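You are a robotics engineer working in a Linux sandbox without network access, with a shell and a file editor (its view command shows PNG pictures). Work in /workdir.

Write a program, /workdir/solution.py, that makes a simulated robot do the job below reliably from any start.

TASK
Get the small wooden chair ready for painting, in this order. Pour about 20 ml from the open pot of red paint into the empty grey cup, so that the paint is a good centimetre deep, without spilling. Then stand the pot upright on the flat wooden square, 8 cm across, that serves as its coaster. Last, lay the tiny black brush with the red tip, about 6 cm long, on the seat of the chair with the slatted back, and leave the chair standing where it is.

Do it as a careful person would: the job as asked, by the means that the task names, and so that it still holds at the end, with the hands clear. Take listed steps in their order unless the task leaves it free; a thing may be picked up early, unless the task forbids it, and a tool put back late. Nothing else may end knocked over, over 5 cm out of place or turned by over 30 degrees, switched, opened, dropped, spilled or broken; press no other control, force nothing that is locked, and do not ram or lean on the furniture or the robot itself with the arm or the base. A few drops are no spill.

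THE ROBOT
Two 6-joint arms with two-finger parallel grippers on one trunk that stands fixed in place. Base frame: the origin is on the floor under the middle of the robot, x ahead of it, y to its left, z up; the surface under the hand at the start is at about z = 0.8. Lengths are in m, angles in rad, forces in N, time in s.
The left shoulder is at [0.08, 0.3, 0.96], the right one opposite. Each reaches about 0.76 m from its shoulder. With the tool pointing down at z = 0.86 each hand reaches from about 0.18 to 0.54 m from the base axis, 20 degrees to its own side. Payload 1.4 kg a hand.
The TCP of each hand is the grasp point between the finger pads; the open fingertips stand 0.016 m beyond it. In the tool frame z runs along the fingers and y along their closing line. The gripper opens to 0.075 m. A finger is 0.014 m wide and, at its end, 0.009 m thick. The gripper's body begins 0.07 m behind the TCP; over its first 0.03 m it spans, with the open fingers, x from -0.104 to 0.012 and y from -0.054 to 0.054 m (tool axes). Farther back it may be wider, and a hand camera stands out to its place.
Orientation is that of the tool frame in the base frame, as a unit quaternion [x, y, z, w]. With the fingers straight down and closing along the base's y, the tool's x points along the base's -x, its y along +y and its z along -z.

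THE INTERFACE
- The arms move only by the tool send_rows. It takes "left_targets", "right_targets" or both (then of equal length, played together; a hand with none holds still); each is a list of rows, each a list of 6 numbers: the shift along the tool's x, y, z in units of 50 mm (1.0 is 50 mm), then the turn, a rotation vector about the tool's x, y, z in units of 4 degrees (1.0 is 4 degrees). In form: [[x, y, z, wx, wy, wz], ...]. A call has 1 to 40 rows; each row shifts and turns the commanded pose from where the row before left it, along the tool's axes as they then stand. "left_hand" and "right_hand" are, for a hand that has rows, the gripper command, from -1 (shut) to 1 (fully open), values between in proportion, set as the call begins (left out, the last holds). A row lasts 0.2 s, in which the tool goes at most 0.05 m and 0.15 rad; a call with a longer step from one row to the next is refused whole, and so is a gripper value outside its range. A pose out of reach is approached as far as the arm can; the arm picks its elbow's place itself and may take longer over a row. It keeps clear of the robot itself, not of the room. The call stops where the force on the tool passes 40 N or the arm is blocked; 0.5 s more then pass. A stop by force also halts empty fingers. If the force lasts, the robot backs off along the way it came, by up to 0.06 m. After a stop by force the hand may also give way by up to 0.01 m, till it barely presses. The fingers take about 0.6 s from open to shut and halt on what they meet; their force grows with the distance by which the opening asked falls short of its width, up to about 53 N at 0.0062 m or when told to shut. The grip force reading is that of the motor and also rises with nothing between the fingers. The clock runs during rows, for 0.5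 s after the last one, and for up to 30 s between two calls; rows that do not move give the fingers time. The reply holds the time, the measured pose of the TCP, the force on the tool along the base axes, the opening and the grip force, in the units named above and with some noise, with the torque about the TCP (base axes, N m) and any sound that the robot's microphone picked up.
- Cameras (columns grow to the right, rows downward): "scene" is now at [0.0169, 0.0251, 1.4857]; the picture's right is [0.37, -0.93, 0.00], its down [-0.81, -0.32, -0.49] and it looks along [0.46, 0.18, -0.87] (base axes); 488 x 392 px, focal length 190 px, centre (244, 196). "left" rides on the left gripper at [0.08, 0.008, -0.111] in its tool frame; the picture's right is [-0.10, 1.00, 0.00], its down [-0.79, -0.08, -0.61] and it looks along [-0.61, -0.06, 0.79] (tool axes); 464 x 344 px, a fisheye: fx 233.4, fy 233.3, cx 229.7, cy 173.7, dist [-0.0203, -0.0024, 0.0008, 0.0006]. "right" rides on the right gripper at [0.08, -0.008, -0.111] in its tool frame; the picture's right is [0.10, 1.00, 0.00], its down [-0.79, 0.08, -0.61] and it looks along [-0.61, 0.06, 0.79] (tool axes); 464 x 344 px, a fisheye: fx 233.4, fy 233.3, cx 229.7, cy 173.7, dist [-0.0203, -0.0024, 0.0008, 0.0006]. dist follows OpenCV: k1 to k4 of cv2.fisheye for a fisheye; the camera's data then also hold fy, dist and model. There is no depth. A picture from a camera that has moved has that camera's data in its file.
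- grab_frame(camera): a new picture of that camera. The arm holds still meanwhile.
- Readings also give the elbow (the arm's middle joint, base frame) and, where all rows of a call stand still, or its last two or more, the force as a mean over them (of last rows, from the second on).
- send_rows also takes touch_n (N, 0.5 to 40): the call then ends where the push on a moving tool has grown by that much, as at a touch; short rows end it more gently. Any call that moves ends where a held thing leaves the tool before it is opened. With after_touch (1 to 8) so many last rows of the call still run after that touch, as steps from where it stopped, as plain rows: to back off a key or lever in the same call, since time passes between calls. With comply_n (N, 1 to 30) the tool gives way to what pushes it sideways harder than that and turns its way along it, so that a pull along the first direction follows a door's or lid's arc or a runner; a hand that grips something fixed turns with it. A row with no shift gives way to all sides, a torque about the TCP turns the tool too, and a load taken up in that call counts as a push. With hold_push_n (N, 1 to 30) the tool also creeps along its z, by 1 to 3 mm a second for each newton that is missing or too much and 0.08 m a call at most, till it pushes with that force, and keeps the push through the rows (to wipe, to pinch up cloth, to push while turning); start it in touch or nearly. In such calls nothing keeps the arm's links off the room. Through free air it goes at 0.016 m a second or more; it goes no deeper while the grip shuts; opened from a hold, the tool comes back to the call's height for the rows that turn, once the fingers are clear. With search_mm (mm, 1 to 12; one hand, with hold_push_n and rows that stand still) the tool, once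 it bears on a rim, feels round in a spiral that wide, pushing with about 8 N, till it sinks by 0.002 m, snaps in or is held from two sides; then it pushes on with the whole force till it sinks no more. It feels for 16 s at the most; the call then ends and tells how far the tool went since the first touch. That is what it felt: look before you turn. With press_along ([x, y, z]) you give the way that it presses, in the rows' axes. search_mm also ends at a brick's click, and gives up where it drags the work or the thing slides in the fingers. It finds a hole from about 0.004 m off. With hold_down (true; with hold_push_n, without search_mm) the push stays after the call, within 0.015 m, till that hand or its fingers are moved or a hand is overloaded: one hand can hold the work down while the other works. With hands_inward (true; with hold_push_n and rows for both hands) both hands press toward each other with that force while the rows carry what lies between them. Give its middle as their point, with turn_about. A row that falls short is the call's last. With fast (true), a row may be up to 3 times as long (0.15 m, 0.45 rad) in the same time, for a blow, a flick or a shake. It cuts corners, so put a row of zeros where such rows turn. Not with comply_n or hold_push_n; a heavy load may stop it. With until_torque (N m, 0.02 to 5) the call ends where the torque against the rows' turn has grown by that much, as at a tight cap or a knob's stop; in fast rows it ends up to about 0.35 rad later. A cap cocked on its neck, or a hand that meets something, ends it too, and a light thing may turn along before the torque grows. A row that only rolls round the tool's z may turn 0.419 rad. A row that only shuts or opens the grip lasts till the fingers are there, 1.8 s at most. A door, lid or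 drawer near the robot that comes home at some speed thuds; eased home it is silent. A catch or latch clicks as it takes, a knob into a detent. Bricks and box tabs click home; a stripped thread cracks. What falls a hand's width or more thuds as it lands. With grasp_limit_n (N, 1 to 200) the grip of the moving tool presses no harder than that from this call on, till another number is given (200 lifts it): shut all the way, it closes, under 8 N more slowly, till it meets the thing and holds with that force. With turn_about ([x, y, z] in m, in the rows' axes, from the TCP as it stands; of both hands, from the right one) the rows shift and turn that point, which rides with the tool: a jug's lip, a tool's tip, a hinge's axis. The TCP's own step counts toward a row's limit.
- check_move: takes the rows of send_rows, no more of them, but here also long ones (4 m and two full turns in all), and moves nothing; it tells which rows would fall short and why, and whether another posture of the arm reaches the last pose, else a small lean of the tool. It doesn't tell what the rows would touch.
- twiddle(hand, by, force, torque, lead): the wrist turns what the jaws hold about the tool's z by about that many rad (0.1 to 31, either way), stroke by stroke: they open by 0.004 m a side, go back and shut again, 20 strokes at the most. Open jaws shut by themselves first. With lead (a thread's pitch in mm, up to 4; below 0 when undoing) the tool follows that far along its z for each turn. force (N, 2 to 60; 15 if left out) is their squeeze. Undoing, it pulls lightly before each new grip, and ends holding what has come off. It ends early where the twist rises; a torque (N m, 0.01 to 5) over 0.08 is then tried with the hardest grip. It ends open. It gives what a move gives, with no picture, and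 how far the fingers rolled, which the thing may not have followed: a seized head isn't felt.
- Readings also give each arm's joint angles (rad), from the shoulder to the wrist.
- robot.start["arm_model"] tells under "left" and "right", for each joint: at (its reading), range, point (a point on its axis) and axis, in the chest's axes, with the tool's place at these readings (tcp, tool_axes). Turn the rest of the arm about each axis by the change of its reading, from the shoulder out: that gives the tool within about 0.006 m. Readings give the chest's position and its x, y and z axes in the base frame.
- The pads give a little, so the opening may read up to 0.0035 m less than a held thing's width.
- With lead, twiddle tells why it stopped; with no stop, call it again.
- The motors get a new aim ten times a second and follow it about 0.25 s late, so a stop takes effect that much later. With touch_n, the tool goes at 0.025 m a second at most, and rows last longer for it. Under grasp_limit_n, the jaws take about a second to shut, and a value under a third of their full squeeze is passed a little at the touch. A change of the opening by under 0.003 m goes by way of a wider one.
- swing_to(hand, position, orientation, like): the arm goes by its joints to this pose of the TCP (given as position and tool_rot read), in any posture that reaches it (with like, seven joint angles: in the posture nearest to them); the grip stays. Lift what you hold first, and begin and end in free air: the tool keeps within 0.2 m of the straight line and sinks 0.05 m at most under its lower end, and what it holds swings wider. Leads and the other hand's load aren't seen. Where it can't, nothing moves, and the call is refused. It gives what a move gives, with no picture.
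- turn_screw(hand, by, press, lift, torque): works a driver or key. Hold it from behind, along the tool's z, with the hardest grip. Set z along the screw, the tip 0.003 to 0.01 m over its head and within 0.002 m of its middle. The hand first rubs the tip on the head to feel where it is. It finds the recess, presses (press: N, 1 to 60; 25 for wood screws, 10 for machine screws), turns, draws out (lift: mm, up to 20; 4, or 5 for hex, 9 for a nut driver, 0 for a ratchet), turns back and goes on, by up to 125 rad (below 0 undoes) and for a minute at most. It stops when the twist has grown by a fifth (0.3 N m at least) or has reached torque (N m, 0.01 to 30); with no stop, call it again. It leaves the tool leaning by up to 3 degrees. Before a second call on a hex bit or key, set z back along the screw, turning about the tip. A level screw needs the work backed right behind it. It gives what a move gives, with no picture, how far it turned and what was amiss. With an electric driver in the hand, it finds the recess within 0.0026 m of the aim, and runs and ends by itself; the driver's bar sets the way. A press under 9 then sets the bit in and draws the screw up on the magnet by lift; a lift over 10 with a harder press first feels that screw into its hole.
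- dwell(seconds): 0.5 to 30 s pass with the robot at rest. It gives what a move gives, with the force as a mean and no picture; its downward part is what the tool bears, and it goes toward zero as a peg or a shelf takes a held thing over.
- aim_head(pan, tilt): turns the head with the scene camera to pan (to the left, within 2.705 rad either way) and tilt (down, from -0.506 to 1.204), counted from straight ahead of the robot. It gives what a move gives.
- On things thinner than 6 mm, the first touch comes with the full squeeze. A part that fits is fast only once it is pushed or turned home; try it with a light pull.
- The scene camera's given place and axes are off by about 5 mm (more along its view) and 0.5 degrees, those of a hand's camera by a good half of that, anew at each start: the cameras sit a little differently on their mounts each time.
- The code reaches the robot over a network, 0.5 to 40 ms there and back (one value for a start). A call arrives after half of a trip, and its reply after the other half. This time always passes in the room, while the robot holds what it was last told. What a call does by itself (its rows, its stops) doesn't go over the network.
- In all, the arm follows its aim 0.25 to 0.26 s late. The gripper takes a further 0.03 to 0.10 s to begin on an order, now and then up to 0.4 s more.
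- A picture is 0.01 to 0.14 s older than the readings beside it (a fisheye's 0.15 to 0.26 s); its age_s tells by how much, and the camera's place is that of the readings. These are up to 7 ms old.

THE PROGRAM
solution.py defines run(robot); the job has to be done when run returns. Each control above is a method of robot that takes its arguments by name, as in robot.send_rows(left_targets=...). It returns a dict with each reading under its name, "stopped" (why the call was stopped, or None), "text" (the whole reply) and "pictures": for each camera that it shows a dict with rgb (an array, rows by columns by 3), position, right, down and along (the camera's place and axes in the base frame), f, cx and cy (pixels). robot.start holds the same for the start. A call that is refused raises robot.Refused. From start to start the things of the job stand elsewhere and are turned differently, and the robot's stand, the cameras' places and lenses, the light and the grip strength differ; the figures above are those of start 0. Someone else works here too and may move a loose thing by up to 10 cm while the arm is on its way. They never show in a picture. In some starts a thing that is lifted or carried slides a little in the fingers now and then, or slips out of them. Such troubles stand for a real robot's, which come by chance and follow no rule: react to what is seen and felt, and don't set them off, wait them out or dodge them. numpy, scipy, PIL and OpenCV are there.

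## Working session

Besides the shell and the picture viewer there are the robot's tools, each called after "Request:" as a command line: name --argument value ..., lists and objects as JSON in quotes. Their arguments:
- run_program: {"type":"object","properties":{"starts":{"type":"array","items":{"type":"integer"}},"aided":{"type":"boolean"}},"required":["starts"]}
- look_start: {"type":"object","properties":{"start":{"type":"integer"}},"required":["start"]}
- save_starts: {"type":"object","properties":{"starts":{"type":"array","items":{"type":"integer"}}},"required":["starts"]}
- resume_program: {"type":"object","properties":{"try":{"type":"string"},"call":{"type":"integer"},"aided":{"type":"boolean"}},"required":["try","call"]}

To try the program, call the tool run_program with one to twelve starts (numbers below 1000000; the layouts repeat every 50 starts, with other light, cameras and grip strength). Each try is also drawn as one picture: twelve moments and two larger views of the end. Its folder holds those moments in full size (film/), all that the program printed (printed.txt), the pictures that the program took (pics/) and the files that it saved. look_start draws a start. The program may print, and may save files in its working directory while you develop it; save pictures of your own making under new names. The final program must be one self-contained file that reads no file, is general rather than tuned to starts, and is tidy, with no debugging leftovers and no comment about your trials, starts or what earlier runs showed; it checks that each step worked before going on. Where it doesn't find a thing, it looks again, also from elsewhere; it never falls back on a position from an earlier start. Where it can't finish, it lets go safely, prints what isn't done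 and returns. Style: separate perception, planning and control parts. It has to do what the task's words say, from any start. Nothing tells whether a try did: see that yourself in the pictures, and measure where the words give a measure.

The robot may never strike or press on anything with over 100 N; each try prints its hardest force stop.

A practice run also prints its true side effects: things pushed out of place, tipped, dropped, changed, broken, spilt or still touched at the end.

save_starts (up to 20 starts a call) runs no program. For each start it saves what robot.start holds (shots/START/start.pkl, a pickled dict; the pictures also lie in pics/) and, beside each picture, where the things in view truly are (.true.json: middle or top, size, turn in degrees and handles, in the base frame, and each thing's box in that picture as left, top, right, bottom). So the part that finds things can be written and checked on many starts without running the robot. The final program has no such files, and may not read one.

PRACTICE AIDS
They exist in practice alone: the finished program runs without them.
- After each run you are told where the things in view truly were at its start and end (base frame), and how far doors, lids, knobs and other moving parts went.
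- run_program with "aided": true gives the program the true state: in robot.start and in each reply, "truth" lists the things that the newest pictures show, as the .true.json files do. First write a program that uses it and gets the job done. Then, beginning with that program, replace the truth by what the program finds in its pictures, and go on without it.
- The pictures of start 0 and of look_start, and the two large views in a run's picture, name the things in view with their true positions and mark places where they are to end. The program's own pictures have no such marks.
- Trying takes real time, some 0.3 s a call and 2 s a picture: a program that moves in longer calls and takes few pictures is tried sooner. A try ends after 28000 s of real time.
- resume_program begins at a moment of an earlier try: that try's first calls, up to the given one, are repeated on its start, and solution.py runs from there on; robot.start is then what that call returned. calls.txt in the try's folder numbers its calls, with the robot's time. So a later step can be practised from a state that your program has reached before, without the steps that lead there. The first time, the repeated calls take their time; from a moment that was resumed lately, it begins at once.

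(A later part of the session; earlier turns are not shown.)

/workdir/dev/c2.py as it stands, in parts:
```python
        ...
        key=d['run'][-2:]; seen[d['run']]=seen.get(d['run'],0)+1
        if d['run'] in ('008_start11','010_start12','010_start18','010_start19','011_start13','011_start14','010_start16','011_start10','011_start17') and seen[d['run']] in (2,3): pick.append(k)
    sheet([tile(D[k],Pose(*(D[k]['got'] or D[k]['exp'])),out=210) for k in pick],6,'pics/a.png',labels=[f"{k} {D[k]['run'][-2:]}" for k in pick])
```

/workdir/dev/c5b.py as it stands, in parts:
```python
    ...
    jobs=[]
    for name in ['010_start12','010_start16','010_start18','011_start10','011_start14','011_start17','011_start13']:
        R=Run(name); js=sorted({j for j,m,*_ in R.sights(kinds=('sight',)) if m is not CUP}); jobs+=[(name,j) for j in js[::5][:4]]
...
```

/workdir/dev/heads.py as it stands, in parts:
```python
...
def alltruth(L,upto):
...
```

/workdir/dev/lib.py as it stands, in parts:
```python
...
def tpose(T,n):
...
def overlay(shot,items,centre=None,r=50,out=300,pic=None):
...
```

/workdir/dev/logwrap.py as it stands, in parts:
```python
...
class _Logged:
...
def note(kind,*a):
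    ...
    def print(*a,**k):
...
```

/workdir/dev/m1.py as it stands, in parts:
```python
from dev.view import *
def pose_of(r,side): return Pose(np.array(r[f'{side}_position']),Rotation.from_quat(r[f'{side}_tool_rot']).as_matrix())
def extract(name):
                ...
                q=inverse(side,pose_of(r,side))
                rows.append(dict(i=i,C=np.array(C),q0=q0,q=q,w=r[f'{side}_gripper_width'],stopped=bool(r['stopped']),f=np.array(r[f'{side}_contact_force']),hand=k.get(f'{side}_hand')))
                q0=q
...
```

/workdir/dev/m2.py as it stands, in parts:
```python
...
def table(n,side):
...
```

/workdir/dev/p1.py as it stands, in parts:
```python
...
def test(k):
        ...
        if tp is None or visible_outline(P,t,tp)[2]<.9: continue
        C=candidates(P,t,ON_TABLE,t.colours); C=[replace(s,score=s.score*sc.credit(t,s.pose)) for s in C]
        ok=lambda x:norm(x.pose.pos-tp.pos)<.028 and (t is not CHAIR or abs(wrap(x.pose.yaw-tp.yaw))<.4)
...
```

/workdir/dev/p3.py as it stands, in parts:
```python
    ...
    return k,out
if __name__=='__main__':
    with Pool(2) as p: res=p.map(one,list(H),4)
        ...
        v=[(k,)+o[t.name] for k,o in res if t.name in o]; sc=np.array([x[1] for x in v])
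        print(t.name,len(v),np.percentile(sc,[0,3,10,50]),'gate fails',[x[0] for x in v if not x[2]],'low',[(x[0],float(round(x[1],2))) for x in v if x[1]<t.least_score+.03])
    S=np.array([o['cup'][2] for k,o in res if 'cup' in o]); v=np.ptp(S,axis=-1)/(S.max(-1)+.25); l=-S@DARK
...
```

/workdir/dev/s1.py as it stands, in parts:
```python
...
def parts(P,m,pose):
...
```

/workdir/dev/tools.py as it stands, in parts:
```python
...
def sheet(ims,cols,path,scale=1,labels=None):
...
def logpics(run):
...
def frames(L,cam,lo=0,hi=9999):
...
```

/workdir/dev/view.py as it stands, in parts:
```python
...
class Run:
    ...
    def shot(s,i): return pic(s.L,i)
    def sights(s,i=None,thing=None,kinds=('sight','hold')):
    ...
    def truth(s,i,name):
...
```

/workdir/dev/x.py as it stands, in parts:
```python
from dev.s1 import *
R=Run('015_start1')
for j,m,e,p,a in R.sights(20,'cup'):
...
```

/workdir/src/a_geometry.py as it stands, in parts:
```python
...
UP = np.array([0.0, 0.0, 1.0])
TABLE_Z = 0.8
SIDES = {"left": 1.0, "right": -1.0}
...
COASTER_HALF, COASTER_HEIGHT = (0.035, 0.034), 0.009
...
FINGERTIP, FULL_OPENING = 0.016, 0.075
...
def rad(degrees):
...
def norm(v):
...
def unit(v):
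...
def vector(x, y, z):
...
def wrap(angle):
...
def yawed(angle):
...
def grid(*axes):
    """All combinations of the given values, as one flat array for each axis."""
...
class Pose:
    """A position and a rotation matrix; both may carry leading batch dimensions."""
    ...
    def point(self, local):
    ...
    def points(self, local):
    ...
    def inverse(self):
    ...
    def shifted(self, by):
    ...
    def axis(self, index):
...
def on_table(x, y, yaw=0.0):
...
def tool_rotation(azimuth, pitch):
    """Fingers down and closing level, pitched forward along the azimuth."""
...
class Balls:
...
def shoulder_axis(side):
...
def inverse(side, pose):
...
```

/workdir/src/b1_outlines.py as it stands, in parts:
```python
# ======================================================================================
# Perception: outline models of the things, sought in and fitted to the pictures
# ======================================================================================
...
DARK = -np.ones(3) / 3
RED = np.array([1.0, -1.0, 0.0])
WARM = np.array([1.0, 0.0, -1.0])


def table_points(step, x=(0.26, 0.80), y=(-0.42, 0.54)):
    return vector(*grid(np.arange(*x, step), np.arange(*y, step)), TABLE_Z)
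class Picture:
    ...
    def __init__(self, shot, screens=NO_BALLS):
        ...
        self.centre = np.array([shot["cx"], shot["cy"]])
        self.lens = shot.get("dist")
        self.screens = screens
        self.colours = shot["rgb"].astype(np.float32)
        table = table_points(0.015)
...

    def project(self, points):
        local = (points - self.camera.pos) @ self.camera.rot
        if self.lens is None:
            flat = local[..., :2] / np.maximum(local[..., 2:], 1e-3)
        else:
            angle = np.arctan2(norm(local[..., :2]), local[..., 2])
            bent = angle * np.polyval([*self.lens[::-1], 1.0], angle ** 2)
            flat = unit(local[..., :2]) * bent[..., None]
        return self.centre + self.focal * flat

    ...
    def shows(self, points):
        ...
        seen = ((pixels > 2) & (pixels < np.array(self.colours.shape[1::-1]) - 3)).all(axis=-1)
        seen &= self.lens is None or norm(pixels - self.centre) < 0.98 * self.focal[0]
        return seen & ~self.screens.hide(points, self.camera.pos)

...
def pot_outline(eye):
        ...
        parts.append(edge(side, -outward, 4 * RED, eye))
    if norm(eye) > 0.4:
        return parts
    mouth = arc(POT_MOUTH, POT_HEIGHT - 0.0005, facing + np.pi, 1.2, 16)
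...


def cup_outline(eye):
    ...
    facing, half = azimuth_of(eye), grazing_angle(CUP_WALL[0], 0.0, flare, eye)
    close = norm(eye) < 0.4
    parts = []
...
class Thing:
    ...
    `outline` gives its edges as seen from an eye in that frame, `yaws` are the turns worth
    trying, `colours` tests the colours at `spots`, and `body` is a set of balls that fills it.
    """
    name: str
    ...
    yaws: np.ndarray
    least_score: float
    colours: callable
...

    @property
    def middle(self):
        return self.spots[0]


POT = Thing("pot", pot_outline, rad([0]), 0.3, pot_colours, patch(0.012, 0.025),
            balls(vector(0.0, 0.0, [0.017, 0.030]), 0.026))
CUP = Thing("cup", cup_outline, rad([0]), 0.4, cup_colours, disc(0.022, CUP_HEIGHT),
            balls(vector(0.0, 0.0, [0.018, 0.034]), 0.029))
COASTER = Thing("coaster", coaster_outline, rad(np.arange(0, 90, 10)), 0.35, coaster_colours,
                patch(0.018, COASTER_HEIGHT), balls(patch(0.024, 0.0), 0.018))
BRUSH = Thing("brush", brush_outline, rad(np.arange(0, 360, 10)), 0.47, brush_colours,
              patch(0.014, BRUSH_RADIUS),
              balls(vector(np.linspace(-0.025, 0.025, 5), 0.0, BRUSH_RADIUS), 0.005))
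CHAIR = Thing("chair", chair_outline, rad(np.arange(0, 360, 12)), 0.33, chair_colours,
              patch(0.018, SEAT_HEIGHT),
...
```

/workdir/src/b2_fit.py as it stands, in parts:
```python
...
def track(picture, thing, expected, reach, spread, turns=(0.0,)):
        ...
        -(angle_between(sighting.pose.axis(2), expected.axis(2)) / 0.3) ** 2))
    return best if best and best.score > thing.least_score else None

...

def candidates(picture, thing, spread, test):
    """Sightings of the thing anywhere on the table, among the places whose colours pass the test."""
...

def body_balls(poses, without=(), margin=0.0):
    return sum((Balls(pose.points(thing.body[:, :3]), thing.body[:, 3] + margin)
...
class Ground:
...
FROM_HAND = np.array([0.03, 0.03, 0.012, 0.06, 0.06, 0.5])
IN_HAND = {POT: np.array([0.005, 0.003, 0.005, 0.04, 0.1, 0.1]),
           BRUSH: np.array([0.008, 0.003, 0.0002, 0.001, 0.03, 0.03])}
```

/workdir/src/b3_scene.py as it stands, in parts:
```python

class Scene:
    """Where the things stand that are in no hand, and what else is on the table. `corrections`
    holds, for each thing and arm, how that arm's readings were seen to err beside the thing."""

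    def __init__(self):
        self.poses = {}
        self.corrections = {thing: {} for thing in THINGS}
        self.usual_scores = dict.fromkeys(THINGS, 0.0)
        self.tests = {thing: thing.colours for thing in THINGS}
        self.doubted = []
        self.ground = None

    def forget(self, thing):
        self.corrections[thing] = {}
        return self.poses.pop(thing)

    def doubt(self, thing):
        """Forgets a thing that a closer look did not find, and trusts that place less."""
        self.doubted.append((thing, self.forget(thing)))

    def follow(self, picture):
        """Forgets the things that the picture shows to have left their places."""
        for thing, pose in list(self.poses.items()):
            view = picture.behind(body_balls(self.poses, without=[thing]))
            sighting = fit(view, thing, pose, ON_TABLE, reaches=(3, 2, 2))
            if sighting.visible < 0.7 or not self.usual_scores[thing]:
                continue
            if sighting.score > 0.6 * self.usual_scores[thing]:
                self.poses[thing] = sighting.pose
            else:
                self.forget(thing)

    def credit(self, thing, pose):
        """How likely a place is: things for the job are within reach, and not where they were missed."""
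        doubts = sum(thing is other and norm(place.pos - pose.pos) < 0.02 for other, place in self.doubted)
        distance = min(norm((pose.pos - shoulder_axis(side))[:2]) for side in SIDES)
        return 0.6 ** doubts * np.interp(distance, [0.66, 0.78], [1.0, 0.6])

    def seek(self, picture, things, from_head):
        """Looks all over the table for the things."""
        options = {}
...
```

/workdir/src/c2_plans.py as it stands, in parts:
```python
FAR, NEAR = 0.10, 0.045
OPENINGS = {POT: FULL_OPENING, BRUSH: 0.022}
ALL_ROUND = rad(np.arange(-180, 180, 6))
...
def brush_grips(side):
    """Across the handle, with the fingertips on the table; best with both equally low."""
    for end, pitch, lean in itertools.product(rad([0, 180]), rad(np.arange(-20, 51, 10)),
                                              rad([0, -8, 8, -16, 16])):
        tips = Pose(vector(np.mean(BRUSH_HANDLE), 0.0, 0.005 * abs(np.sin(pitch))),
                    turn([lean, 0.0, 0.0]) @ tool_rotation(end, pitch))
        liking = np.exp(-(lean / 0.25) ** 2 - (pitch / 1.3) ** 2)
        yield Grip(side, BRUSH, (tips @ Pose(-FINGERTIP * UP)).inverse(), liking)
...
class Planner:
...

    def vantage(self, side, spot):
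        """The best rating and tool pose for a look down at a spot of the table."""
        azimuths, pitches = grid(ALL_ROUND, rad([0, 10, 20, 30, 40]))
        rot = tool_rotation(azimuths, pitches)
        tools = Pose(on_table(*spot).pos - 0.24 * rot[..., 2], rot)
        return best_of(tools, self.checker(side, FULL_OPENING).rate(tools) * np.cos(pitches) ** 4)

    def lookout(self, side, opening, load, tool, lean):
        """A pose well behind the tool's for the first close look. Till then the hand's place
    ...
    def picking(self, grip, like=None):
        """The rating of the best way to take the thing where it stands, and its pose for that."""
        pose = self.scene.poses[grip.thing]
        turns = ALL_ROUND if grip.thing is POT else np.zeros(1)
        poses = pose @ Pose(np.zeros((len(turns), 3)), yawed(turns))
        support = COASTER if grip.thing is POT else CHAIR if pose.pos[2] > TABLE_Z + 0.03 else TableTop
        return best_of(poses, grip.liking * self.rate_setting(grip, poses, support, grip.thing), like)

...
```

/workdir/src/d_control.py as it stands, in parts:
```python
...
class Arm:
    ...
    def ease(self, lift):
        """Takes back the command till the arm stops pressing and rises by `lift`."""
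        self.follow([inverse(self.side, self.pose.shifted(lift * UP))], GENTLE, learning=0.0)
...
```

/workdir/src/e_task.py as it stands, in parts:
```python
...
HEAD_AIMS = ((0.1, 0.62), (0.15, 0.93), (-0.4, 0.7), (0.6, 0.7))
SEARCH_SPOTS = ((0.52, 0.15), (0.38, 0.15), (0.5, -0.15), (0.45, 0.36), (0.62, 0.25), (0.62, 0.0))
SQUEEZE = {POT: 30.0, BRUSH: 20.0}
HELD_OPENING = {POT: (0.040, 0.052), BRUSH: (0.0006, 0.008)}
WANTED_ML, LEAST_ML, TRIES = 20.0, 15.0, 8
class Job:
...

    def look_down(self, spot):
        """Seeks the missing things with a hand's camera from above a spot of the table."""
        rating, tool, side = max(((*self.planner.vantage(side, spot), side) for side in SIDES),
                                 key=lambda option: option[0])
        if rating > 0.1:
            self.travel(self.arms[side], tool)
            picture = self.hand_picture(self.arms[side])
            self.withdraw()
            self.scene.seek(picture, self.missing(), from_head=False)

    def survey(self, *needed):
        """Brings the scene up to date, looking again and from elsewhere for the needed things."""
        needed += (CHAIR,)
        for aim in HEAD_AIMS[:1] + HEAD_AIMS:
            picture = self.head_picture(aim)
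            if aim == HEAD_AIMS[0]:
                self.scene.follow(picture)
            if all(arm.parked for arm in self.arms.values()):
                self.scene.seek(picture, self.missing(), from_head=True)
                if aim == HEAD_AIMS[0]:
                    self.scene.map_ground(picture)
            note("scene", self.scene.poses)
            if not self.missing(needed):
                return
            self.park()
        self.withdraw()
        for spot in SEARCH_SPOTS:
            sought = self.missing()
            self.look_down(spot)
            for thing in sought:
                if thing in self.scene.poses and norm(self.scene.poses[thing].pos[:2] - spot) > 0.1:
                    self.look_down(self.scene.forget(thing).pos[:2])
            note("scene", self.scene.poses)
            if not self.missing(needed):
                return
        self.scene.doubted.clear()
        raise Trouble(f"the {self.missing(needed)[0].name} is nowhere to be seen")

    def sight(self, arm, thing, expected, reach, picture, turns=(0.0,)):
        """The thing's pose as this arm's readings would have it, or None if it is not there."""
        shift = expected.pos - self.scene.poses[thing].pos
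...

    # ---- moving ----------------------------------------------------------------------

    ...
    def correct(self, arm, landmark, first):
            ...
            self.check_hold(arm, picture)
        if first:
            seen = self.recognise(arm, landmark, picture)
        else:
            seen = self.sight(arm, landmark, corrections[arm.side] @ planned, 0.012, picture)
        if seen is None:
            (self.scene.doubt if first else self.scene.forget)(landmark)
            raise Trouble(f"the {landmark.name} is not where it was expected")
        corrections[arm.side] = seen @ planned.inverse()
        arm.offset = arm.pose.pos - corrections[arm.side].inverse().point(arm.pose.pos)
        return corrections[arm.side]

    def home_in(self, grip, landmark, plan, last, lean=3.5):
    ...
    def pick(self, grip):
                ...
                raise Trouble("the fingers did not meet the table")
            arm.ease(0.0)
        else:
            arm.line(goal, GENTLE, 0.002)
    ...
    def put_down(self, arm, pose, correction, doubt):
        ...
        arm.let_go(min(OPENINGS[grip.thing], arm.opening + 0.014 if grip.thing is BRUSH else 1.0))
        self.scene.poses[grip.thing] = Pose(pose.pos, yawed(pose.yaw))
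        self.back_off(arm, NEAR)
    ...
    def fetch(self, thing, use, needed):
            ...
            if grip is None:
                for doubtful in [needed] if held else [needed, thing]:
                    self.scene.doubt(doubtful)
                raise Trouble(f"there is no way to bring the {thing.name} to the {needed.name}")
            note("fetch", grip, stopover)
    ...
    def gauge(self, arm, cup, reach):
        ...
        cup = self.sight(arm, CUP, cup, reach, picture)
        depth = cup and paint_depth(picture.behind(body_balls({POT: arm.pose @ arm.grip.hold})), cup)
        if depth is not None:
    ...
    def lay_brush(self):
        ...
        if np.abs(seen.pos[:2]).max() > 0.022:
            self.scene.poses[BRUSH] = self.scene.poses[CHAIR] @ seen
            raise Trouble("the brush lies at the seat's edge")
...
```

```bash
cd /workdir && python - <<'EOF'
from dev.ed import *
sub('b1_outlines.py','''        self.lens = shot.get("dist")
''','''        self.lens = shot.get("dist")
        self.from_hand = self.lens is not None
''')
sub('b1_outlines.py','''        if self.lens is None:
            flat = local[..., :2] / np.maximum(local[..., 2:], 1e-3)
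        else:
            angle = np.arctan2(norm(local[..., :2]), local[..., 2])
            bent = angle * np.polyval([*self.lens[::-1], 1.0], angle ** 2)
            flat = unit(local[..., :2]) * bent[..., None]
''','''        if self.from_hand:
            angle = np.arctan2(norm(local[..., :2]), local[..., 2])
            bent = angle * np.polyval([*self.lens[::-1], 1.0], angle ** 2)
            flat = unit(local[..., :2]) * bent[..., None]
        else:
            flat = local[..., :2] / np.maximum(local[..., 2:], 1e-3)
''')
sub('b1_outlines.py','seen &= self.lens is None or norm','seen &= not self.from_hand or norm')
sub('b1_outlines.py','''    trying, `colours` tests the colours at `spots`, and `body` is a set of balls that fills it.
''','''    trying, `least_scores` are the poorest fits to accept from the head and from a hand,
    `colours` tests the colours at `spots`, and `body` is a set of balls that fills it.
''')
sub('b1_outlines.py','least_score: float','least_scores: tuple')
sub('b1_outlines.py','rad([0]), 0.3, pot','rad([0]), (0.3, 0.3), pot')
sub('b1_outlines.py','rad([0]), 0.4, cup','rad([0]), (0.55, 0.49), cup')
sub('b1_outlines.py','10)), 0.35, coaster','10)), (0.35, 0.3), coaster')
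sub('b1_outlines.py','10)), 0.47, brush','10)), (0.47, 0.6), brush')
sub('b1_outlines.py','12)), 0.33, chair','12)), (0.3, 0.34), chair')
sub('b2_fit.py','best.score > thing.least_score else','best.score > thing.least_scores[picture.from_hand] else')
sub('b2_fit.py','''IN_HAND = {POT: np.array([0.005, 0.003, 0.005, 0.04, 0.1, 0.1]),
           BRUSH: np.array([0.008, 0.003, 0.0002, 0.001, 0.03, 0.03])}
''','''IN_HAND = np.array([0.005, 0.003, 0.005, 0.04, 0.1, 0.1])
''')
open('src/b3_scene.py','w').write('''

class Scene:
    """Where the things stand that are in no hand, and what else is on the table.

    `marks` are the sightings by which the head found things. `corrections` holds, for each
    thing and arm, how that arm's readings were seen to err beside the thing.
    """

    def __init__(self):
        self.poses, self.marks = {}, {}
        self.corrections = {thing: {} for thing in THINGS}
        self.tests = {thing: thing.colours for thing in THINGS}
        self.doubted = []
        self.ground = None

    def place(self, thing, pose):
        self.poses[thing] = Pose(pose.pos, yawed(pose.yaw))
        self.corrections[thing] = {}

    def forget(self, thing):
        self.corrections[thing] = {}
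        self.marks.pop(thing, None)
        self.poses.pop(thing, None)

    def doubt(self, thing):
        """Forgets a thing that a closer look did not find, and trusts the head's sighting less."""
        if thing in self.marks:
            self.doubted.append((thing, self.marks[thing].pose))
        self.forget(thing)

    def follow(self, picture):
        """Forgets the things that the head's picture shows to have left their places."""
        for thing, mark in list(self.marks.items()):
            view = picture.behind(body_balls(self.poses, without=[thing]))
            sighting = fit(view, thing, mark.pose, ON_TABLE, reaches=(3, 2, 2))
            if sighting.visible > 0.7 and sighting.score < 0.55 * mark.score:
                self.forget(thing)

    def credit(self, thing, pose):
        """How likely a place is: things for the job are within reach, and not where they were missed."""
        doubts = sum(thing is other and norm(place.pos - pose.pos) < 0.02 for other, place in self.doubted)
        distance = min(norm((pose.pos - shoulder_axis(side))[:2]) for side in SIDES)
        return 0.6 ** doubts * np.interp(distance, [0.66, 0.78], [1.0, 0.6])

    def seek(self, picture, things):
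        """Looks all over the table for the things. A hand's camera is surer of what a thing is
        and of how it is turned, the head of its place among the others."""
        options, eye = {}, picture.camera.pos
        for thing in things:
            found = candidates(picture, thing, FROM_HAND if picture.from_hand else ON_TABLE, self.tests[thing])
            found = [replace(s, score=s.score * self.credit(thing, s.pose)) for s in found]
            found = [s for s in found if s.merit > thing.least_scores[picture.from_hand]]
            options[thing] = sorted(found, key=lambda sighting: -sighting.merit)
        for thing, sighting in assign(eye, options, list(self.poses.items())).items():
            if not picture.from_hand:
                self.marks[thing] = sighting
            elif thing in self.marks and norm(self.marks[thing].pose.pos - sighting.pose.pos) > 0.06:
                self.doubt(thing)
            self.place(thing, on_table(*self.marks.get(thing, sighting).pose.pos[:2], sighting.pose.yaw))
        if POT in things and self.off_coaster() < COASTER_HALF[0]:
            ray = eye - self.poses[POT].pos
            self.place(POT, self.poses[POT].shifted(COASTER_HEIGHT * ray / ray[2]))

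    def off_coaster(self):
        """How far the pot stands from the coaster's middle."""
        if POT not in self.poses or COASTER not in self.poses:
            return np.inf
        return norm((self.poses[POT].pos - self.poses[COASTER].pos)[:2])

    def map_ground(self, picture):
        self.ground = Ground(picture, body_balls(self.poses, margin=0.012))
''')

between('c2_plans.py','    def vantage(','    def lookout(','''    def vantage(self, side, spot):
        """The best rating and tool pose for a look down at a spot of the table."""
        azimuths, pitches = grid(ALL_ROUND, rad([0, 10, 20, 30, 40]))
        rot = tool_rotation(azimuths, pitches)
        tools = Pose(on_table(*spot).pos + 0.25 * rot[..., 2] / rot[..., 2:, 2], rot)
        return best_of(tools, self.checker(side, FULL_OPENING).rate(tools) * np.cos(pitches) ** 3)

''')
sub('c2_plans.py','''        """The rating of the best way to take the thing where it stands, and its pose for that."""
        pose = self.scene.poses[grip.thing]
        turns = ALL_ROUND if grip.thing is POT else np.zeros(1)
''','''        """The rating of the best way to take the thing where it stands, and its pose for that.
        The brush may be taken a little askew, since the closing fingers straighten it."""
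        pose = self.scene.poses[grip.thing]
        turns = ALL_ROUND if grip.thing is POT else rad([0, -8, 8, -16, 16, -24, 24])
        liking = grip.liking * (1.0 if grip.thing is POT else np.exp(-(turns / 0.6) ** 2))
''')
sub('c2_plans.py','best_of(poses, grip.liking * self.rate_setting(grip, poses, support, grip.thing), like)','best_of(poses, liking * self.rate_setting(grip, poses, support, grip.thing), like)')
sub('c2_plans.py','''    for end, pitch, lean in itertools.product(rad([0, 180]), rad(np.arange(-20, 51, 10)),
                                              rad([0, -8, 8, -16, 16])):''','''    for end, pitch, lean in itertools.product(rad([0, 180]), rad(np.arange(-20, 51, 10)), rad([0, -7, 7])):''')
sub('c2_plans.py','(lean / 0.25) ** 2','(lean / 0.2) ** 2')
sub('c2_plans.py','BRUSH: 0.022}','BRUSH: 0.024}')

between('e_task.py','    def look_down(','    # ---- moving','''    def look_down(self, spot):
        """Seeks the missing things with a free hand's camera from above a spot of the table."""
        rating, tool, arm = max(((*self.planner.vantage(arm.side, spot), arm) for arm in self.arms.values()
                                 if not arm.grip), key=lambda option: option[0])
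        if rating > 0.05:
            self.travel(arm, tool)
            picture = self.hand_picture(arm)
            self.park()
            self.scene.seek(picture, self.missing())

    def inspect(self, thing):
        """Checks from right above what has been taken for a thing from afar."""
        self.look_down(self.scene.poses.pop(thing).pos[:2])
        if thing not in self.scene.poses:
            self.scene.doubt(thing)

    def look_round(self, needed):
        """Seeks with the head; returns a picture of the table with no arm in it, if it took one."""
        overview = None
        for aim in HEAD_AIMS[:1] + HEAD_AIMS:
            picture = self.head_picture(aim)
            if aim == HEAD_AIMS[0]:
                self.scene.follow(picture)
            if all(arm.parked for arm in self.arms.values()):
                overview, sought = overview or picture, self.missing()
                self.scene.seek(picture, sought)
                if CHAIR in sought and CHAIR in self.scene.poses:
                    note("scene", self.scene.poses)
                    self.inspect(CHAIR)
            if not self.missing(needed):
                break
            self.park()
        return overview

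    def survey(self, *needed):
        """Brings the scene up to date, looking again and from elsewhere for the needed things."""
        needed += (CHAIR,)
        overview = self.look_round(needed)
        for spot in SEARCH_SPOTS:
            sought = self.missing(needed)
            if not sought:
                break
            self.look_down(spot)
            for thing in sought:
                if thing in self.scene.poses and norm(self.scene.poses[thing].pos[:2] - spot) > 0.1:
                    self.inspect(thing)
        note("scene", self.scene.poses)
        if overview:
            self.scene.map_ground(overview)
        if self.missing(needed):
            self.scene.doubted.clear()
            self.withdraw()
            raise Trouble(f"the {self.missing(needed)[0].name} is nowhere to be seen")

    def sight(self, arm, thing, expected, reach, picture, turns=(0.0,), least_visible=0.0):
        """The thing's pose as this arm's readings would have it, or None if it is not there."""
        shift = expected.pos - self.scene.poses[thing].pos
        others = {other: pose.shifted(shift) for other, pose in self.scene.poses.items()
                  if other is not thing and pose.pos[2] > self.scene.poses[thing].pos[2] - 0.004}
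        sighting = track(picture.behind(body_balls(others) + arm.held), thing, expected, reach, FROM_HAND, turns)
        note("sight", thing, expected, sighting, arm)
        return sighting.pose if sighting and sighting.visible > least_visible else None

    def recognise(self, arm, thing, picture):
        """The first close look at a thing: it must be the right one, and stand as was planned for."""
        planned = self.scene.poses[thing]
        seen = self.sight(arm, thing, planned, 0.04, picture, rad([0, -12, 12] if len(thing.yaws) > 1 else [0]), 0.5)
        if seen is None or norm(seen.pos - planned.pos) > 0.05:
            return None
        return seen if thing is not CUP or has_colours(picture, CUP, seen.pos, close_cup_colours) else None

    def place_neighbours(self, arm, landmark, picture):
        """Places the tall things beside a landmark by the look that has just placed that."""
        correction = self.scene.corrections[landmark][arm.side]
        for thing, planned in list(self.scene.poses.items()):
            if thing in (POT, CUP, CHAIR) and 0.0 < norm(planned.pos - self.scene.poses[landmark].pos) < 0.18:
                seen = self.sight(arm, thing, correction @ planned, 0.026, picture, least_visible=0.65)
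                if seen and norm(seen.pos - correction.point(planned.pos)) < 0.035:
                    middle = (correction.inverse() @ seen).point(thing.middle)
                    self.scene.place(thing, Pose(vector(*middle[:2], planned.pos[2]), correction.rot.T @ seen.rot))

    def check_hold(self, arm, picture=None):
        """Checks that the fingers hold their thing, and measures how the pot lies in them."""
        grip = arm.grip
        low, high = HELD_OPENING[grip.thing]
        if not low < arm.opening < high:
            arm.grip = None
            raise Trouble(f"the {grip.thing.name} is not in the hand")
        if grip.thing is POT:
            sighting = track(picture or self.hand_picture(arm), POT, arm.pose @ grip.hold, 0.012, IN_HAND)
            note("hold", grip.thing, arm.pose @ grip.hold, sighting, arm)
            if sighting:
                grip.hold = arm.pose.inverse() @ sighting.pose

''')
sub('e_task.py','BRUSH: (0.0006, 0.008)','BRUSH: (0.0012, 0.008)')
sub('e_task.py','''            (self.scene.doubt if first else self.scene.forget)(landmark)
''','''            (self.scene.doubt if first else self.scene.forget)(landmark)
            self.scene.seek(picture.behind(arm.held), [landmark])
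''')
sub('e_task.py','''        return corrections[arm.side]
''','''        if first:
            self.place_neighbours(arm, landmark, picture)
        return corrections[arm.side]
''')
sub('e_task.py','            arm.ease(0.0)\n','            arm.ease(-0.0025)\n')
sub('e_task.py','self.scene.poses[grip.thing] = Pose(pose.pos, yawed(pose.yaw))','self.scene.place(grip.thing, pose)')
sub('e_task.py','self.scene.poses[BRUSH] = self.scene.poses[CHAIR] @ seen','self.scene.place(BRUSH, self.scene.poses[CHAIR] @ seen)')
sub('e_task.py','picture.behind(body_balls({POT: arm.pose @ arm.grip.hold}))','picture.behind(arm.held)')
sub('e_task.py','''                for doubtful in [needed] if held else [needed, thing]:
                    self.scene.doubt(doubtful)
''','''                self.park()
                for doubtful in [needed] if held else [needed, thing]:
                    self.inspect(doubtful)
''')
sub('d_control.py','''    @property
    def holds_pot''','''    @property
    def held(self):
        return Balls(self.pose.points(self.load[:, :3]), self.load[:, 3])

    @property
    def holds_pot''')
sub('d_control.py','''        """Takes back the command till the arm stops pressing and rises by `lift`."""''','''        """Takes back the command to `lift` above the place where the tool rests."""''')
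EOF
dev/build.sh; sed -i 's/t.least_score/t.least_scores[0]/g' dev/p1.py dev/p3.py
cat > dev/h1.py <<'EOF'
# wide search in hand pictures: true and false finds
from dev.heads import *
from multiprocessing import Pool
def jobs():
    J=[('S',s,side) for s in list(range(50,70))[::1] for side in ('left','right')][::3]
    for name in ['015_start14','015_start1','015_start15','015_start13','011_start10','011_start17','010_start12','010_start16','010_start18','010_start19']:
        R=Run(name); last=-99; n=0
        for j,m,e,p,a in R.sights(kinds=('sight',)):
            if j-last>25 and n<4: J.append(('R',name,j)); last=j; n+=1
        if name in('015_start14','015_start1'): J+=[('R',name,j) for j,_ in frames(R.L,'left',283)[:3]]
    return J
def one(job):
    if job[0]=='S': st=load(job[1]); sh=st['pictures'][job[2]]; T=truth(job[1]); rd=st; side=job[2]
    else:
        L=logpics(job[1]); side=L[job[2]][1]['camera']; sh=pic(L,job[2]); T=alltruth(L,job[2]); rd=next(r for n,k,r in L[job[2]::-1] if f'{side}_position' in r)
    tool=Pose(np.array(rd[f'{side}_position']),Rotation.from_quat(rd[f'{side}_tool_rot']).as_matrix()); w=rd[f'{side}_gripper_width']; h=hand_balls(w)
    P=Picture(sh,Balls(tool.points(h[:,:3]),h[:,3]+.002)); held=.04<w<.05
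    if held: P=P.behind(Balls(tool.pos[None],np.array([.036])))
    out=[]; sc=Scene()
    for t in THINGS:
        if held and t is POT or t is BRUSH and w<.01: continue
        tp=tpose(T,t.name); t0=time.process_time(); C=candidates(P,t,FROM_HAND,used_cup_colours if t is CUP and job[0]=='R' and job[2]>100 else t.colours); C=[replace(s,score=s.score*sc.credit(t,s.pose)) for s in C]
        ok=lambda x:tp is not None and norm(x.pose.pos-tp.pos)<.06 and (t is not CHAIR or abs(wrap(x.pose.yaw-tp.yaw))<.4)
        vis=0 if tp is None else visible_outline(P,t,tp)[2]; bad=sorted([x for x in C if not ok(x)],key=lambda x:-x.merit)
        near=bad and min(T.values(),key=lambda o:norm(bad[0].pose.pos[:2]-o['centre'][:2]))
        out.append((t.name,job,vis,0 if tp is None else norm(tp.pos-P.camera.pos),max([x.merit for x in C if ok(x)]+[0]),bad[0].merit if bad else 0,bad and (near['name'],int(1000*norm(bad[0].pose.pos[:2]-near['centre'][:2])),float(round(bad[0].visible,1))),time.process_time()-t0))
    return out
if __name__=='__main__':
    with Pool(2) as p: O=sum(p.map(one,jobs(),1),[])
    pickle.dump(O,open('dev/h1.pkl','wb'))
    for t in THINGS:
        o=[x for x in O if x[0]==t.name]; v=[x for x in o if x[2]>.85 and x[3]<.45]; th=t.least_scores[1]
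        print(t.name,len(o),'visible',len(v),'found',sum(x[4]>max(th,x[5]) for x in v),np.percentile([x[4] for x in v],[10,30,50]),'t %.1f'%np.mean([x[7] for x in o]))
        print('  missed',' '.join(f"{str(x[1][1])[-2:]}:{x[1][2]}({x[4]:.2f})" for x in v if x[4]<=max(th,x[5])))
        print('  false',' '.join(f"{str(x[1][1])[-2:]}:{x[1][2]}({x[5]:.2f} {x[6][0][-12:]} {x[6][1]} v{x[6][2]})" for x in o if x[5]>max(th,x[4])))
EOF
export OMP_NUM_THREADS=1 OPENBLAS_NUM_THREADS=1; time python -m dev.h1
```

```text
1941 solution.py
pot 44 visible 29 found 28 [0.466 0.522 0.584] t 0.5
  missed 50:left(0.29)
  false 14:291(0.45 seat blank 113 v1.0) 14:295(0.41 seat blank 183 v1.0) 14:299(0.42 seat blank 139 v1.0)
cup 60 visible 27 found 7 [0. 0. 0.] t 0.9
  missed 50:left(0.00) 53:left(0.27) 62:left(0.00) 63:right(0.00) 65:left(0.00) 66:right(0.00) 69:right(0.62) 15:64(0.00) 13:43(0.00) 13:95(0.00) 10:35(0.00) 17:106(0.00) 12:63(0.68) 12:89(0.00) 16:36(0.00) 18:36(0.52) 18:62(0.00) 18:88(0.00) 19:9(0.74) 19:63(0.00)
  false 51:right(0.82  green paint 24 v1.0) 63:right(0.77 he red paint 77 v0.7) 65:left(0.54 model table 98 v0.7) 66:right(0.95 he red paint 49 v1.0) 69:right(0.83 he red paint 66 v1.0) 14:9(0.55 he red paint 61 v0.7) 14:36(0.70  green paint 16 v0.9) 14:291(0.83 seat blank 141 v1.0) 14:295(0.71 seat blank 87 v1.0) 14:299(0.92 seat blank 62 v1.0) t1:9(0.72  green paint 10 v1.0) t1:103(0.69 wooden chair 69 v0.7) 15:64(0.62  green paint 85 v1.0) 13:9(0.93 insing glass 11 v1.0) 13:43(0.54 insing glass 42 v0.8) 10:9(0.68 wooden chair 160 v0.7) 10:35(0.61  green paint 24 v1.0) 17:9(0.70 wooden chair 200 v1.0) 17:36(0.84  green paint 15 v1.0) 17:106(0.50 of red paint 13 v1.0) 12:36(0.61 of red paint 35 v1.0) 12:63(0.88  green paint 104 v1.0) 12:89(0.70 insing glass 28 v1.0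) 16:97(0.93 seat blank 49 v1.0) 18:36(0.57 model table 73 v1.0) 18:62(0.63 model table 109 v0.5) 18:88(0.49 model table 54 v1.0) 19:9(0.84 he red paint 58 v1.0) 19:37(0.57 he red paint 77 v0.9) 19:63(0.64 insing glass 26 v1.0) 19:89(0.75 insing glass 43 v1.0)
coaster 60 visible 14 found 13 [0.387 0.638 0.746] t 0.7
  missed 12:36(0.20)
  false 50:left(0.46 seat blank 67 v0.6) 62:left(0.37 seat blank 162 v1.0) 65:left(0.48 of red paint 104 v1.0) 14:291(0.34 seat blank 79 v1.0) t1:52(0.30 seat blank 145 v0.4) t1:103(0.54 of red paint 52 v1.0) 15:108(0.38 stubby brush 194 v1.0) 13:9(0.33 eeswax block 109 v0.6) 13:43(0.57 model table 89 v1.0) 17:62(0.56 seat blank 92 v0.6) 17:106(0.50 of red paint 59 v1.0) 18:62(0.48 seat blank 70 v0.8) 19:9(0.63 eeswax block 122 v1.0) 19:37(0.46 wooden chair 107 v1.0) 19:63(0.55 insing glass 142 v0.5) 19:89(0.52 model table 151 v0.5)
brush 52 visible 23 found 18 [0.502 0.826 0.85 ] t 2.6
  missed 14:36(0.50) t1:103(0.57) t1:130(0.00) 12:63(0.52) 19:37(0.00)
  false t1:103(0.70 of red paint 65 v1.0) 12:36(0.72 seat blank 66 v1.0) 12:63(0.85 stubby brush 62 v1.0) 19:63(0.61 insing glass 100 v1.0)
chair 60 visible 7 found 4 [0.    0.259 0.399] t 7.0
  missed 14:291(0.00) 12:63(0.32) 12:89(0.00)
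  false t1:130(0.34 wooden chair 60 v0.7) t1:296(0.47 wooden chair 6 v0.7) 10:61(0.48 of red paint 156 v0.5) 12:89(0.39 wooden chair 18 v0.5) 18:62(0.36 insing glass 112 v0.9)
real	6m6.391s
user	11m15.781s
sys	0m8.846s
```

```bash
cd /workdir && python - <<'EOF'
from dev.ed import *
sub('b1_outlines.py','    if norm(eye) > 0.4:\n        return parts','    if norm(eye) > CLOSE_RANGE:\n        return parts')
sub('b1_outlines.py','close = norm(eye) < 0.4','close = norm(eye) < CLOSE_RANGE')
sub('b1_outlines.py','''WARM = np.array([1.0, 0.0, -1.0])
''','''WARM = np.array([1.0, 0.0, -1.0])

CLOSE_RANGE = 0.55
''')
between('b2_fit.py','def candidates(','def body_balls','''def likely_places(picture, thing, places, test):
    places = places[picture.shows(places + thing.middle)]
    return places[has_colours(picture, thing, places, test)]


def candidates(picture, thing, test):
    """The head's sightings of the thing anywhere on the table, where the colours pass the test."""
    places = likely_places(picture, thing, table_points(0.004), test)
    found = search(picture, thing, places, yawed(thing.yaws), ON_TABLE, 8, 0.015) if len(places) else []
    near = vector([0, -1, 1, 0, 0], [0, 0, 0, -1, 1], 0) * 0.002
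    return [s for s in found if has_colours(picture, thing, s.pose.pos + near, test).any()]


def close_candidates(picture, thing, test, spot, radius):
    """A hand's sightings of the thing round a spot. The outline changes much from place to
    place, so the search goes tile by tile, and at three heights, since the table's is in doubt."""
    area = table_points(0.003 if thing is BRUSH else 0.004)
    area = area[(norm(area[:, :2] - spot) < radius) & (norm(area - picture.camera.pos) < 0.9 * CLOSE_RANGE)]
    found = []
    for height in [0.0] if thing is BRUSH else [0.0, -0.016, 0.016]:
        places = likely_places(picture, thing, area + height * UP, test)
        tiles = np.round((places[:, :2] - spot) / 0.1) @ [1, 10]
        for tile in np.unique(tiles):
            found += search(picture, thing, places[tiles == tile], yawed(thing.yaws), FROM_HAND, 2, 0.008)
    found = sorted(found, key=lambda sighting: -sighting.merit)[:10]
    found = [fit(picture, thing, s.pose, FROM_HAND, on_table(*s.pose.pos[:2], s.pose.yaw)) for s in found]
    return [s for s in found if s.visible > 0.7 and s.pose.tilt < rad(9) and abs(s.pose.pos[2] - TABLE_Z) < 0.033
            and has_colours(picture, thing, s.pose.pos, test)]


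''')
sub('b3_scene.py','def seek(self, picture, things):','def seek(self, picture, things, spot=None, radius=None):')
sub('b3_scene.py','''"""Looks all over the table for the things. A hand's camera is surer of what a thing is
        and of how it is turned, the head of its place among the others."""''','''"""Looks for the things: with the head all over the table, with a hand round a spot. The hand
        is surer of what a thing is and of how it is turned, the head of its place among the others."""''')
sub('b3_scene.py','''            found = candidates(picture, thing, FROM_HAND if picture.from_hand else ON_TABLE, self.tests[thing])
            found = [replace(s, score=s.score * self.credit(thing, s.pose)) for s in found]
''','''            if picture.from_hand:
                found = close_candidates(picture, thing, self.tests[thing], spot, radius)
            else:
                found = [replace(s, score=s.score * self.credit(thing, s.pose))
                         for s in candidates(picture, thing, self.tests[thing])]
''')
sub('e_task.py','''    def look_down(self, spot):
        """Seeks the missing things with''','''    def look_down(self, things, spot, radius):
        """Seeks things with''')
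sub('e_task.py','self.scene.seek(picture, self.missing())\n\n    def inspect','self.scene.seek(picture, things, spot, radius)\n\n    def inspect')
sub('e_task.py','self.look_down(self.scene.poses.pop(thing).pos[:2])','self.look_down([thing], self.scene.poses.pop(thing).pos[:2], 0.08)')
sub('e_task.py','self.look_down(spot)','self.look_down(sought, spot, 0.16)')
sub('e_task.py','self.scene.seek(picture.behind(arm.held), [landmark])','self.scene.seek(picture.behind(arm.held), [landmark], planned.pos[:2], 0.14)')
sub('e_task.py','SEARCH_SPOTS = ((0.52, 0.15), (0.38, 0.15), (0.5, -0.15), (0.45, 0.36), (0.62, 0.25), (0.62, 0.0))','SEARCH_SPOTS = ((0.5, 0.14), (0.5, -0.08), (0.48, 0.36), (0.66, 0.22), (0.66, 0.0), (0.45, -0.28), (0.64, -0.22))')
s=open('dev/h1.py').read()
s=s.replace("C=candidates(P,t,FROM_HAND,used_cup_colours if t is CUP and job[0]=='R' and job[2]>100 else t.colours); C=[replace(s,score=s.score*sc.credit(t,s.pose)) for s in C]",
"ax=P.camera.axis(2); spot=(P.camera.pos+ax*(TABLE_Z-P.camera.pos[2])/min(ax[2],-.5))[:2] if tp is None or visible_outline(P,t,tp)[2]<.85 or norm(tp.pos-P.camera.pos)>.45 else tp.pos[:2]+np.random.default_rng(0).normal(size=2)*.04\n        C=close_candidates(P,t,used_cup_colours if t is CUP and job[0]=='R' and job[2]>50 else t.colours,spot,.14)")
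s=s.replace("for t in THINGS:","for t in [MODELS[n] for n in sys.argv[1].split(',')]:")
open('dev/h1.py','w').write(s)
EOF
sed -i 's/candidates(P,t,ON_TABLE,t.colours)/candidates(P,t,t.colours)/' dev/p1.py
export OMP_NUM_THREADS=1 OPENBLAS_NUM_THREADS=1; time python -m dev.h1 cup,pot,coaster,brush
```

```text
cup 60 visible 27 found 18 [0.    0.512 0.69 ] t 2.5
  missed 50:left(0.00) 53:left(0.00) 62:left(0.00) 65:left(0.00) 13:43(0.00) 10:35(0.48) 17:106(0.00) 16:36(0.00) 18:36(0.52)
  false t1:103(0.52 wooden chair 44 v1.0) 15:38(0.63 of red paint 50 v1.0) 10:35(0.51  green paint 23 v1.0) 17:36(0.53 wooden chair 40 v0.9) 17:62(0.52 he red paint 46 v0.9) 12:36(0.67 seat blank 52 v1.0) 16:71(0.58 seat blank 20 v1.0) 18:36(0.60  green paint 13 v1.0)
pot 44 visible 29 found 29 [0.466 0.518 0.549] t 1.2
  missed 
  false 
coaster 60 visible 14 found 13 [0.488 0.745 0.754] t 0.7
  missed 16:71(0.20)
  false t1:103(0.52 of red paint 58 v1.0) 17:106(0.50 of red paint 59 v1.0)
brush 52 visible 23 found 19 [0.537 0.842 0.85 ] t 2.2
  missed 14:36(0.53) t1:103(0.57) t1:130(0.39) 19:37(0.00)
  false 12:36(0.72 seat blank 68 v1.0)
real	3m14.916s
user	5m58.583s
sys	0m2.910s
```

```bash
cd /workdir && cat > dev/h2.py <<'EOF'
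from dev.h1 import *
def setup(job):
    if job[0]=='S': st=load(job[1]); sh=st['pictures'][job[2]]; T=truth(job[1]); rd=st; side=job[2]
    else:
        L=logpics(job[1]); side=L[job[2]][1]['camera']; sh=pic(L,job[2]); T=alltruth(L,job[2]); rd=next(r for n,k,r in L[job[2]::-1] if f'{side}_position' in r)
    tool=Pose(np.array(rd[f'{side}_position']),Rotation.from_quat(rd[f'{side}_tool_rot']).as_matrix()); w=rd[f'{side}_gripper_width']; h=hand_balls(w)
    return sh,Picture(sh,Balls(tool.points(h[:,:3]),h[:,3]+.002)),T
if __name__=='__main__':
  tiles=[];lab=[]; t=MODELS[sys.argv[1]]; O=pickle.load(open('dev/h1.pkl','rb')); th=t.least_scores[1]
  for x in O:
    if x[0]!=t.name: continue
    miss=x[2]>.85 and x[3]<.45 and x[4]<=max(th,x[5]); false=x[5]>max(th,x[4])
    if not(miss or false): continue
    sh,P,T=setup(x[1]); tp=tpose(T,t.name); ax=P.camera.axis(2)
    spot=tp.pos[:2]+np.random.default_rng(0).normal(size=2)*.04 if x[2]>.85 and x[3]<.45 else (P.camera.pos+ax*(TABLE_Z-P.camera.pos[2])/min(ax[2],-.5))[:2]
    if false: s=max(close_candidates(P,t,used_cup_colours if t is CUP and x[1][0]=='R' and x[1][2]>50 else t.colours,spot,.14),key=lambda s:s.merit)
    else: t.least_scores=(0,0); s=track(P,t,tp,.04,FROM_HAND,rad([0,-12,12]) if len(t.yaws)>1 else [0.]); t.least_scores=(0,th)
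    sp=P.sample(P.project(s.pose.pos+t.spots)); l=-sp@DARK
    print(str(x[1][1])[-2:],x[1][2],'F' if false else 'M','%.2f z%.0f tilt%.0f'%(s.score,(s.pose.pos[2]-.8)*1000,np.degrees(s.pose.tilt)),has_colours(P,t,s.pose.pos,t.colours),np.percentile(l,[0,85]).round(2),parts(P,t,s.pose)[:5].round(1))
    c=s.pose.point(t.middle); tiles.append(overlay(sh,[(t,s.pose)],c,(.1 if t is CHAIR else .06)/P.pixel_size(c),200,P)[::-1,::-1].copy()); lab.append(f"{str(x[1][1])[-2:]}:{x[1][2]} {'F' if false else 'M'}")
  sheet(tiles,6,'pics/a.png',labels=lab)
EOF
python -m dev.h2 cup
```

```text
Traceback (most recent call last):
  File "/workdir/dev/h2.py", line 19, in <module>
    print(str(x[1][1])[-2:],x[1][2],'F' if false else 'M','%.2f z%.0f tilt%.0f'%(s.score,(s.pose.pos[2]-.8)*1000,np.degrees(s.pose.tilt)),has_colours(P,t,s.pose.pos,t.colours),np.percentile(l,[0,85]).round(2),parts(P,t,s.pose)[:5].round(1))
                                                                                                                                                                                                                 ^^^^^
NameError: name 'parts' is not defined. Did you mean: 'vars'?
```

View /workdir/pics/a.png

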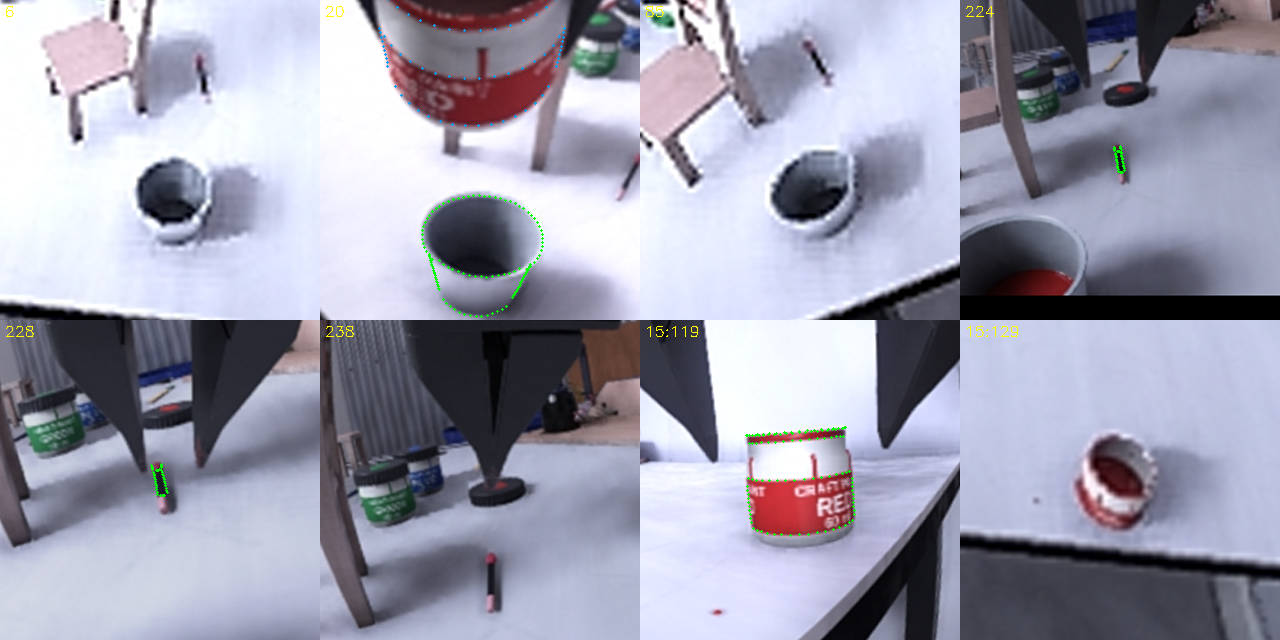

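```bash
cd /workdir && sed -i '1a from dev.s1 import parts' dev/h2.py && python -m dev.h2 cup | tr -s ' '
```

```text
50 left M 0.56 z8 tilt4 False [0.53 0.74] [0.5 0.7 0.5 0.5 0.5]
53 left M 0.70 z-8 tilt1 False [0.42 0.75] [0.9 0.9 0.7 0.6 0.5]
62 left M 0.59 z-5 tilt2 False [0.59 0.79] [0.5 0.8 0.5 0.6 0.6]
65 left M 0.52 z0 tilt0 False [0.66 0.86] [0.5 0.6 0.5 0.6 0.4]
t1 103 F 0.52 z18 tilt2 False [0.19 0.98] [0.4 0.5 0.7 0.6 0.5]
15 38 F 0.63 z-17 tilt4 True [0.06 0.39] [0.9 0.7 1. 0.7 0.2]
13 43 M 0.77 z-20 tilt4 True [0.08 0.44] [1. nan 0.9 1. 0.4]
10 35 F 0.51 z14 tilt2 True [0.12 0.29] [0.8 0.7 0.3 0.5 0.4]
17 36 F 0.53 z21 tilt2 True [0.36 0.51] [0.5 0.7 0.7 0.3 0.6]
17 62 F 0.60 z12 tilt6 False [0.05 0.77] [0.9 0.5 0.9 0.8 0.2]
17 106 M 0.51 z29 tilt2 False [0.86 0.95] [0.7 nan 0.9 0.2 0.4]
12 36 F 0.67 z-7 tilt1 True [0.27 0.32] [0.6 0.7 1. 0.7 0.5]
16 36 M 0.80 z-4 tilt3 False [0.08 0.28] [1. 0.9 1. 0.9 0.4]
16 71 F 0.58 z-30 tilt1 False [0.1 0.63] [1. 0.6 0.7 0.3 nan]
18 36 F 0.60 z-11 tilt0 True [0.18 0.28] [0.9 0.4 0.6 0.6 0.6]
```

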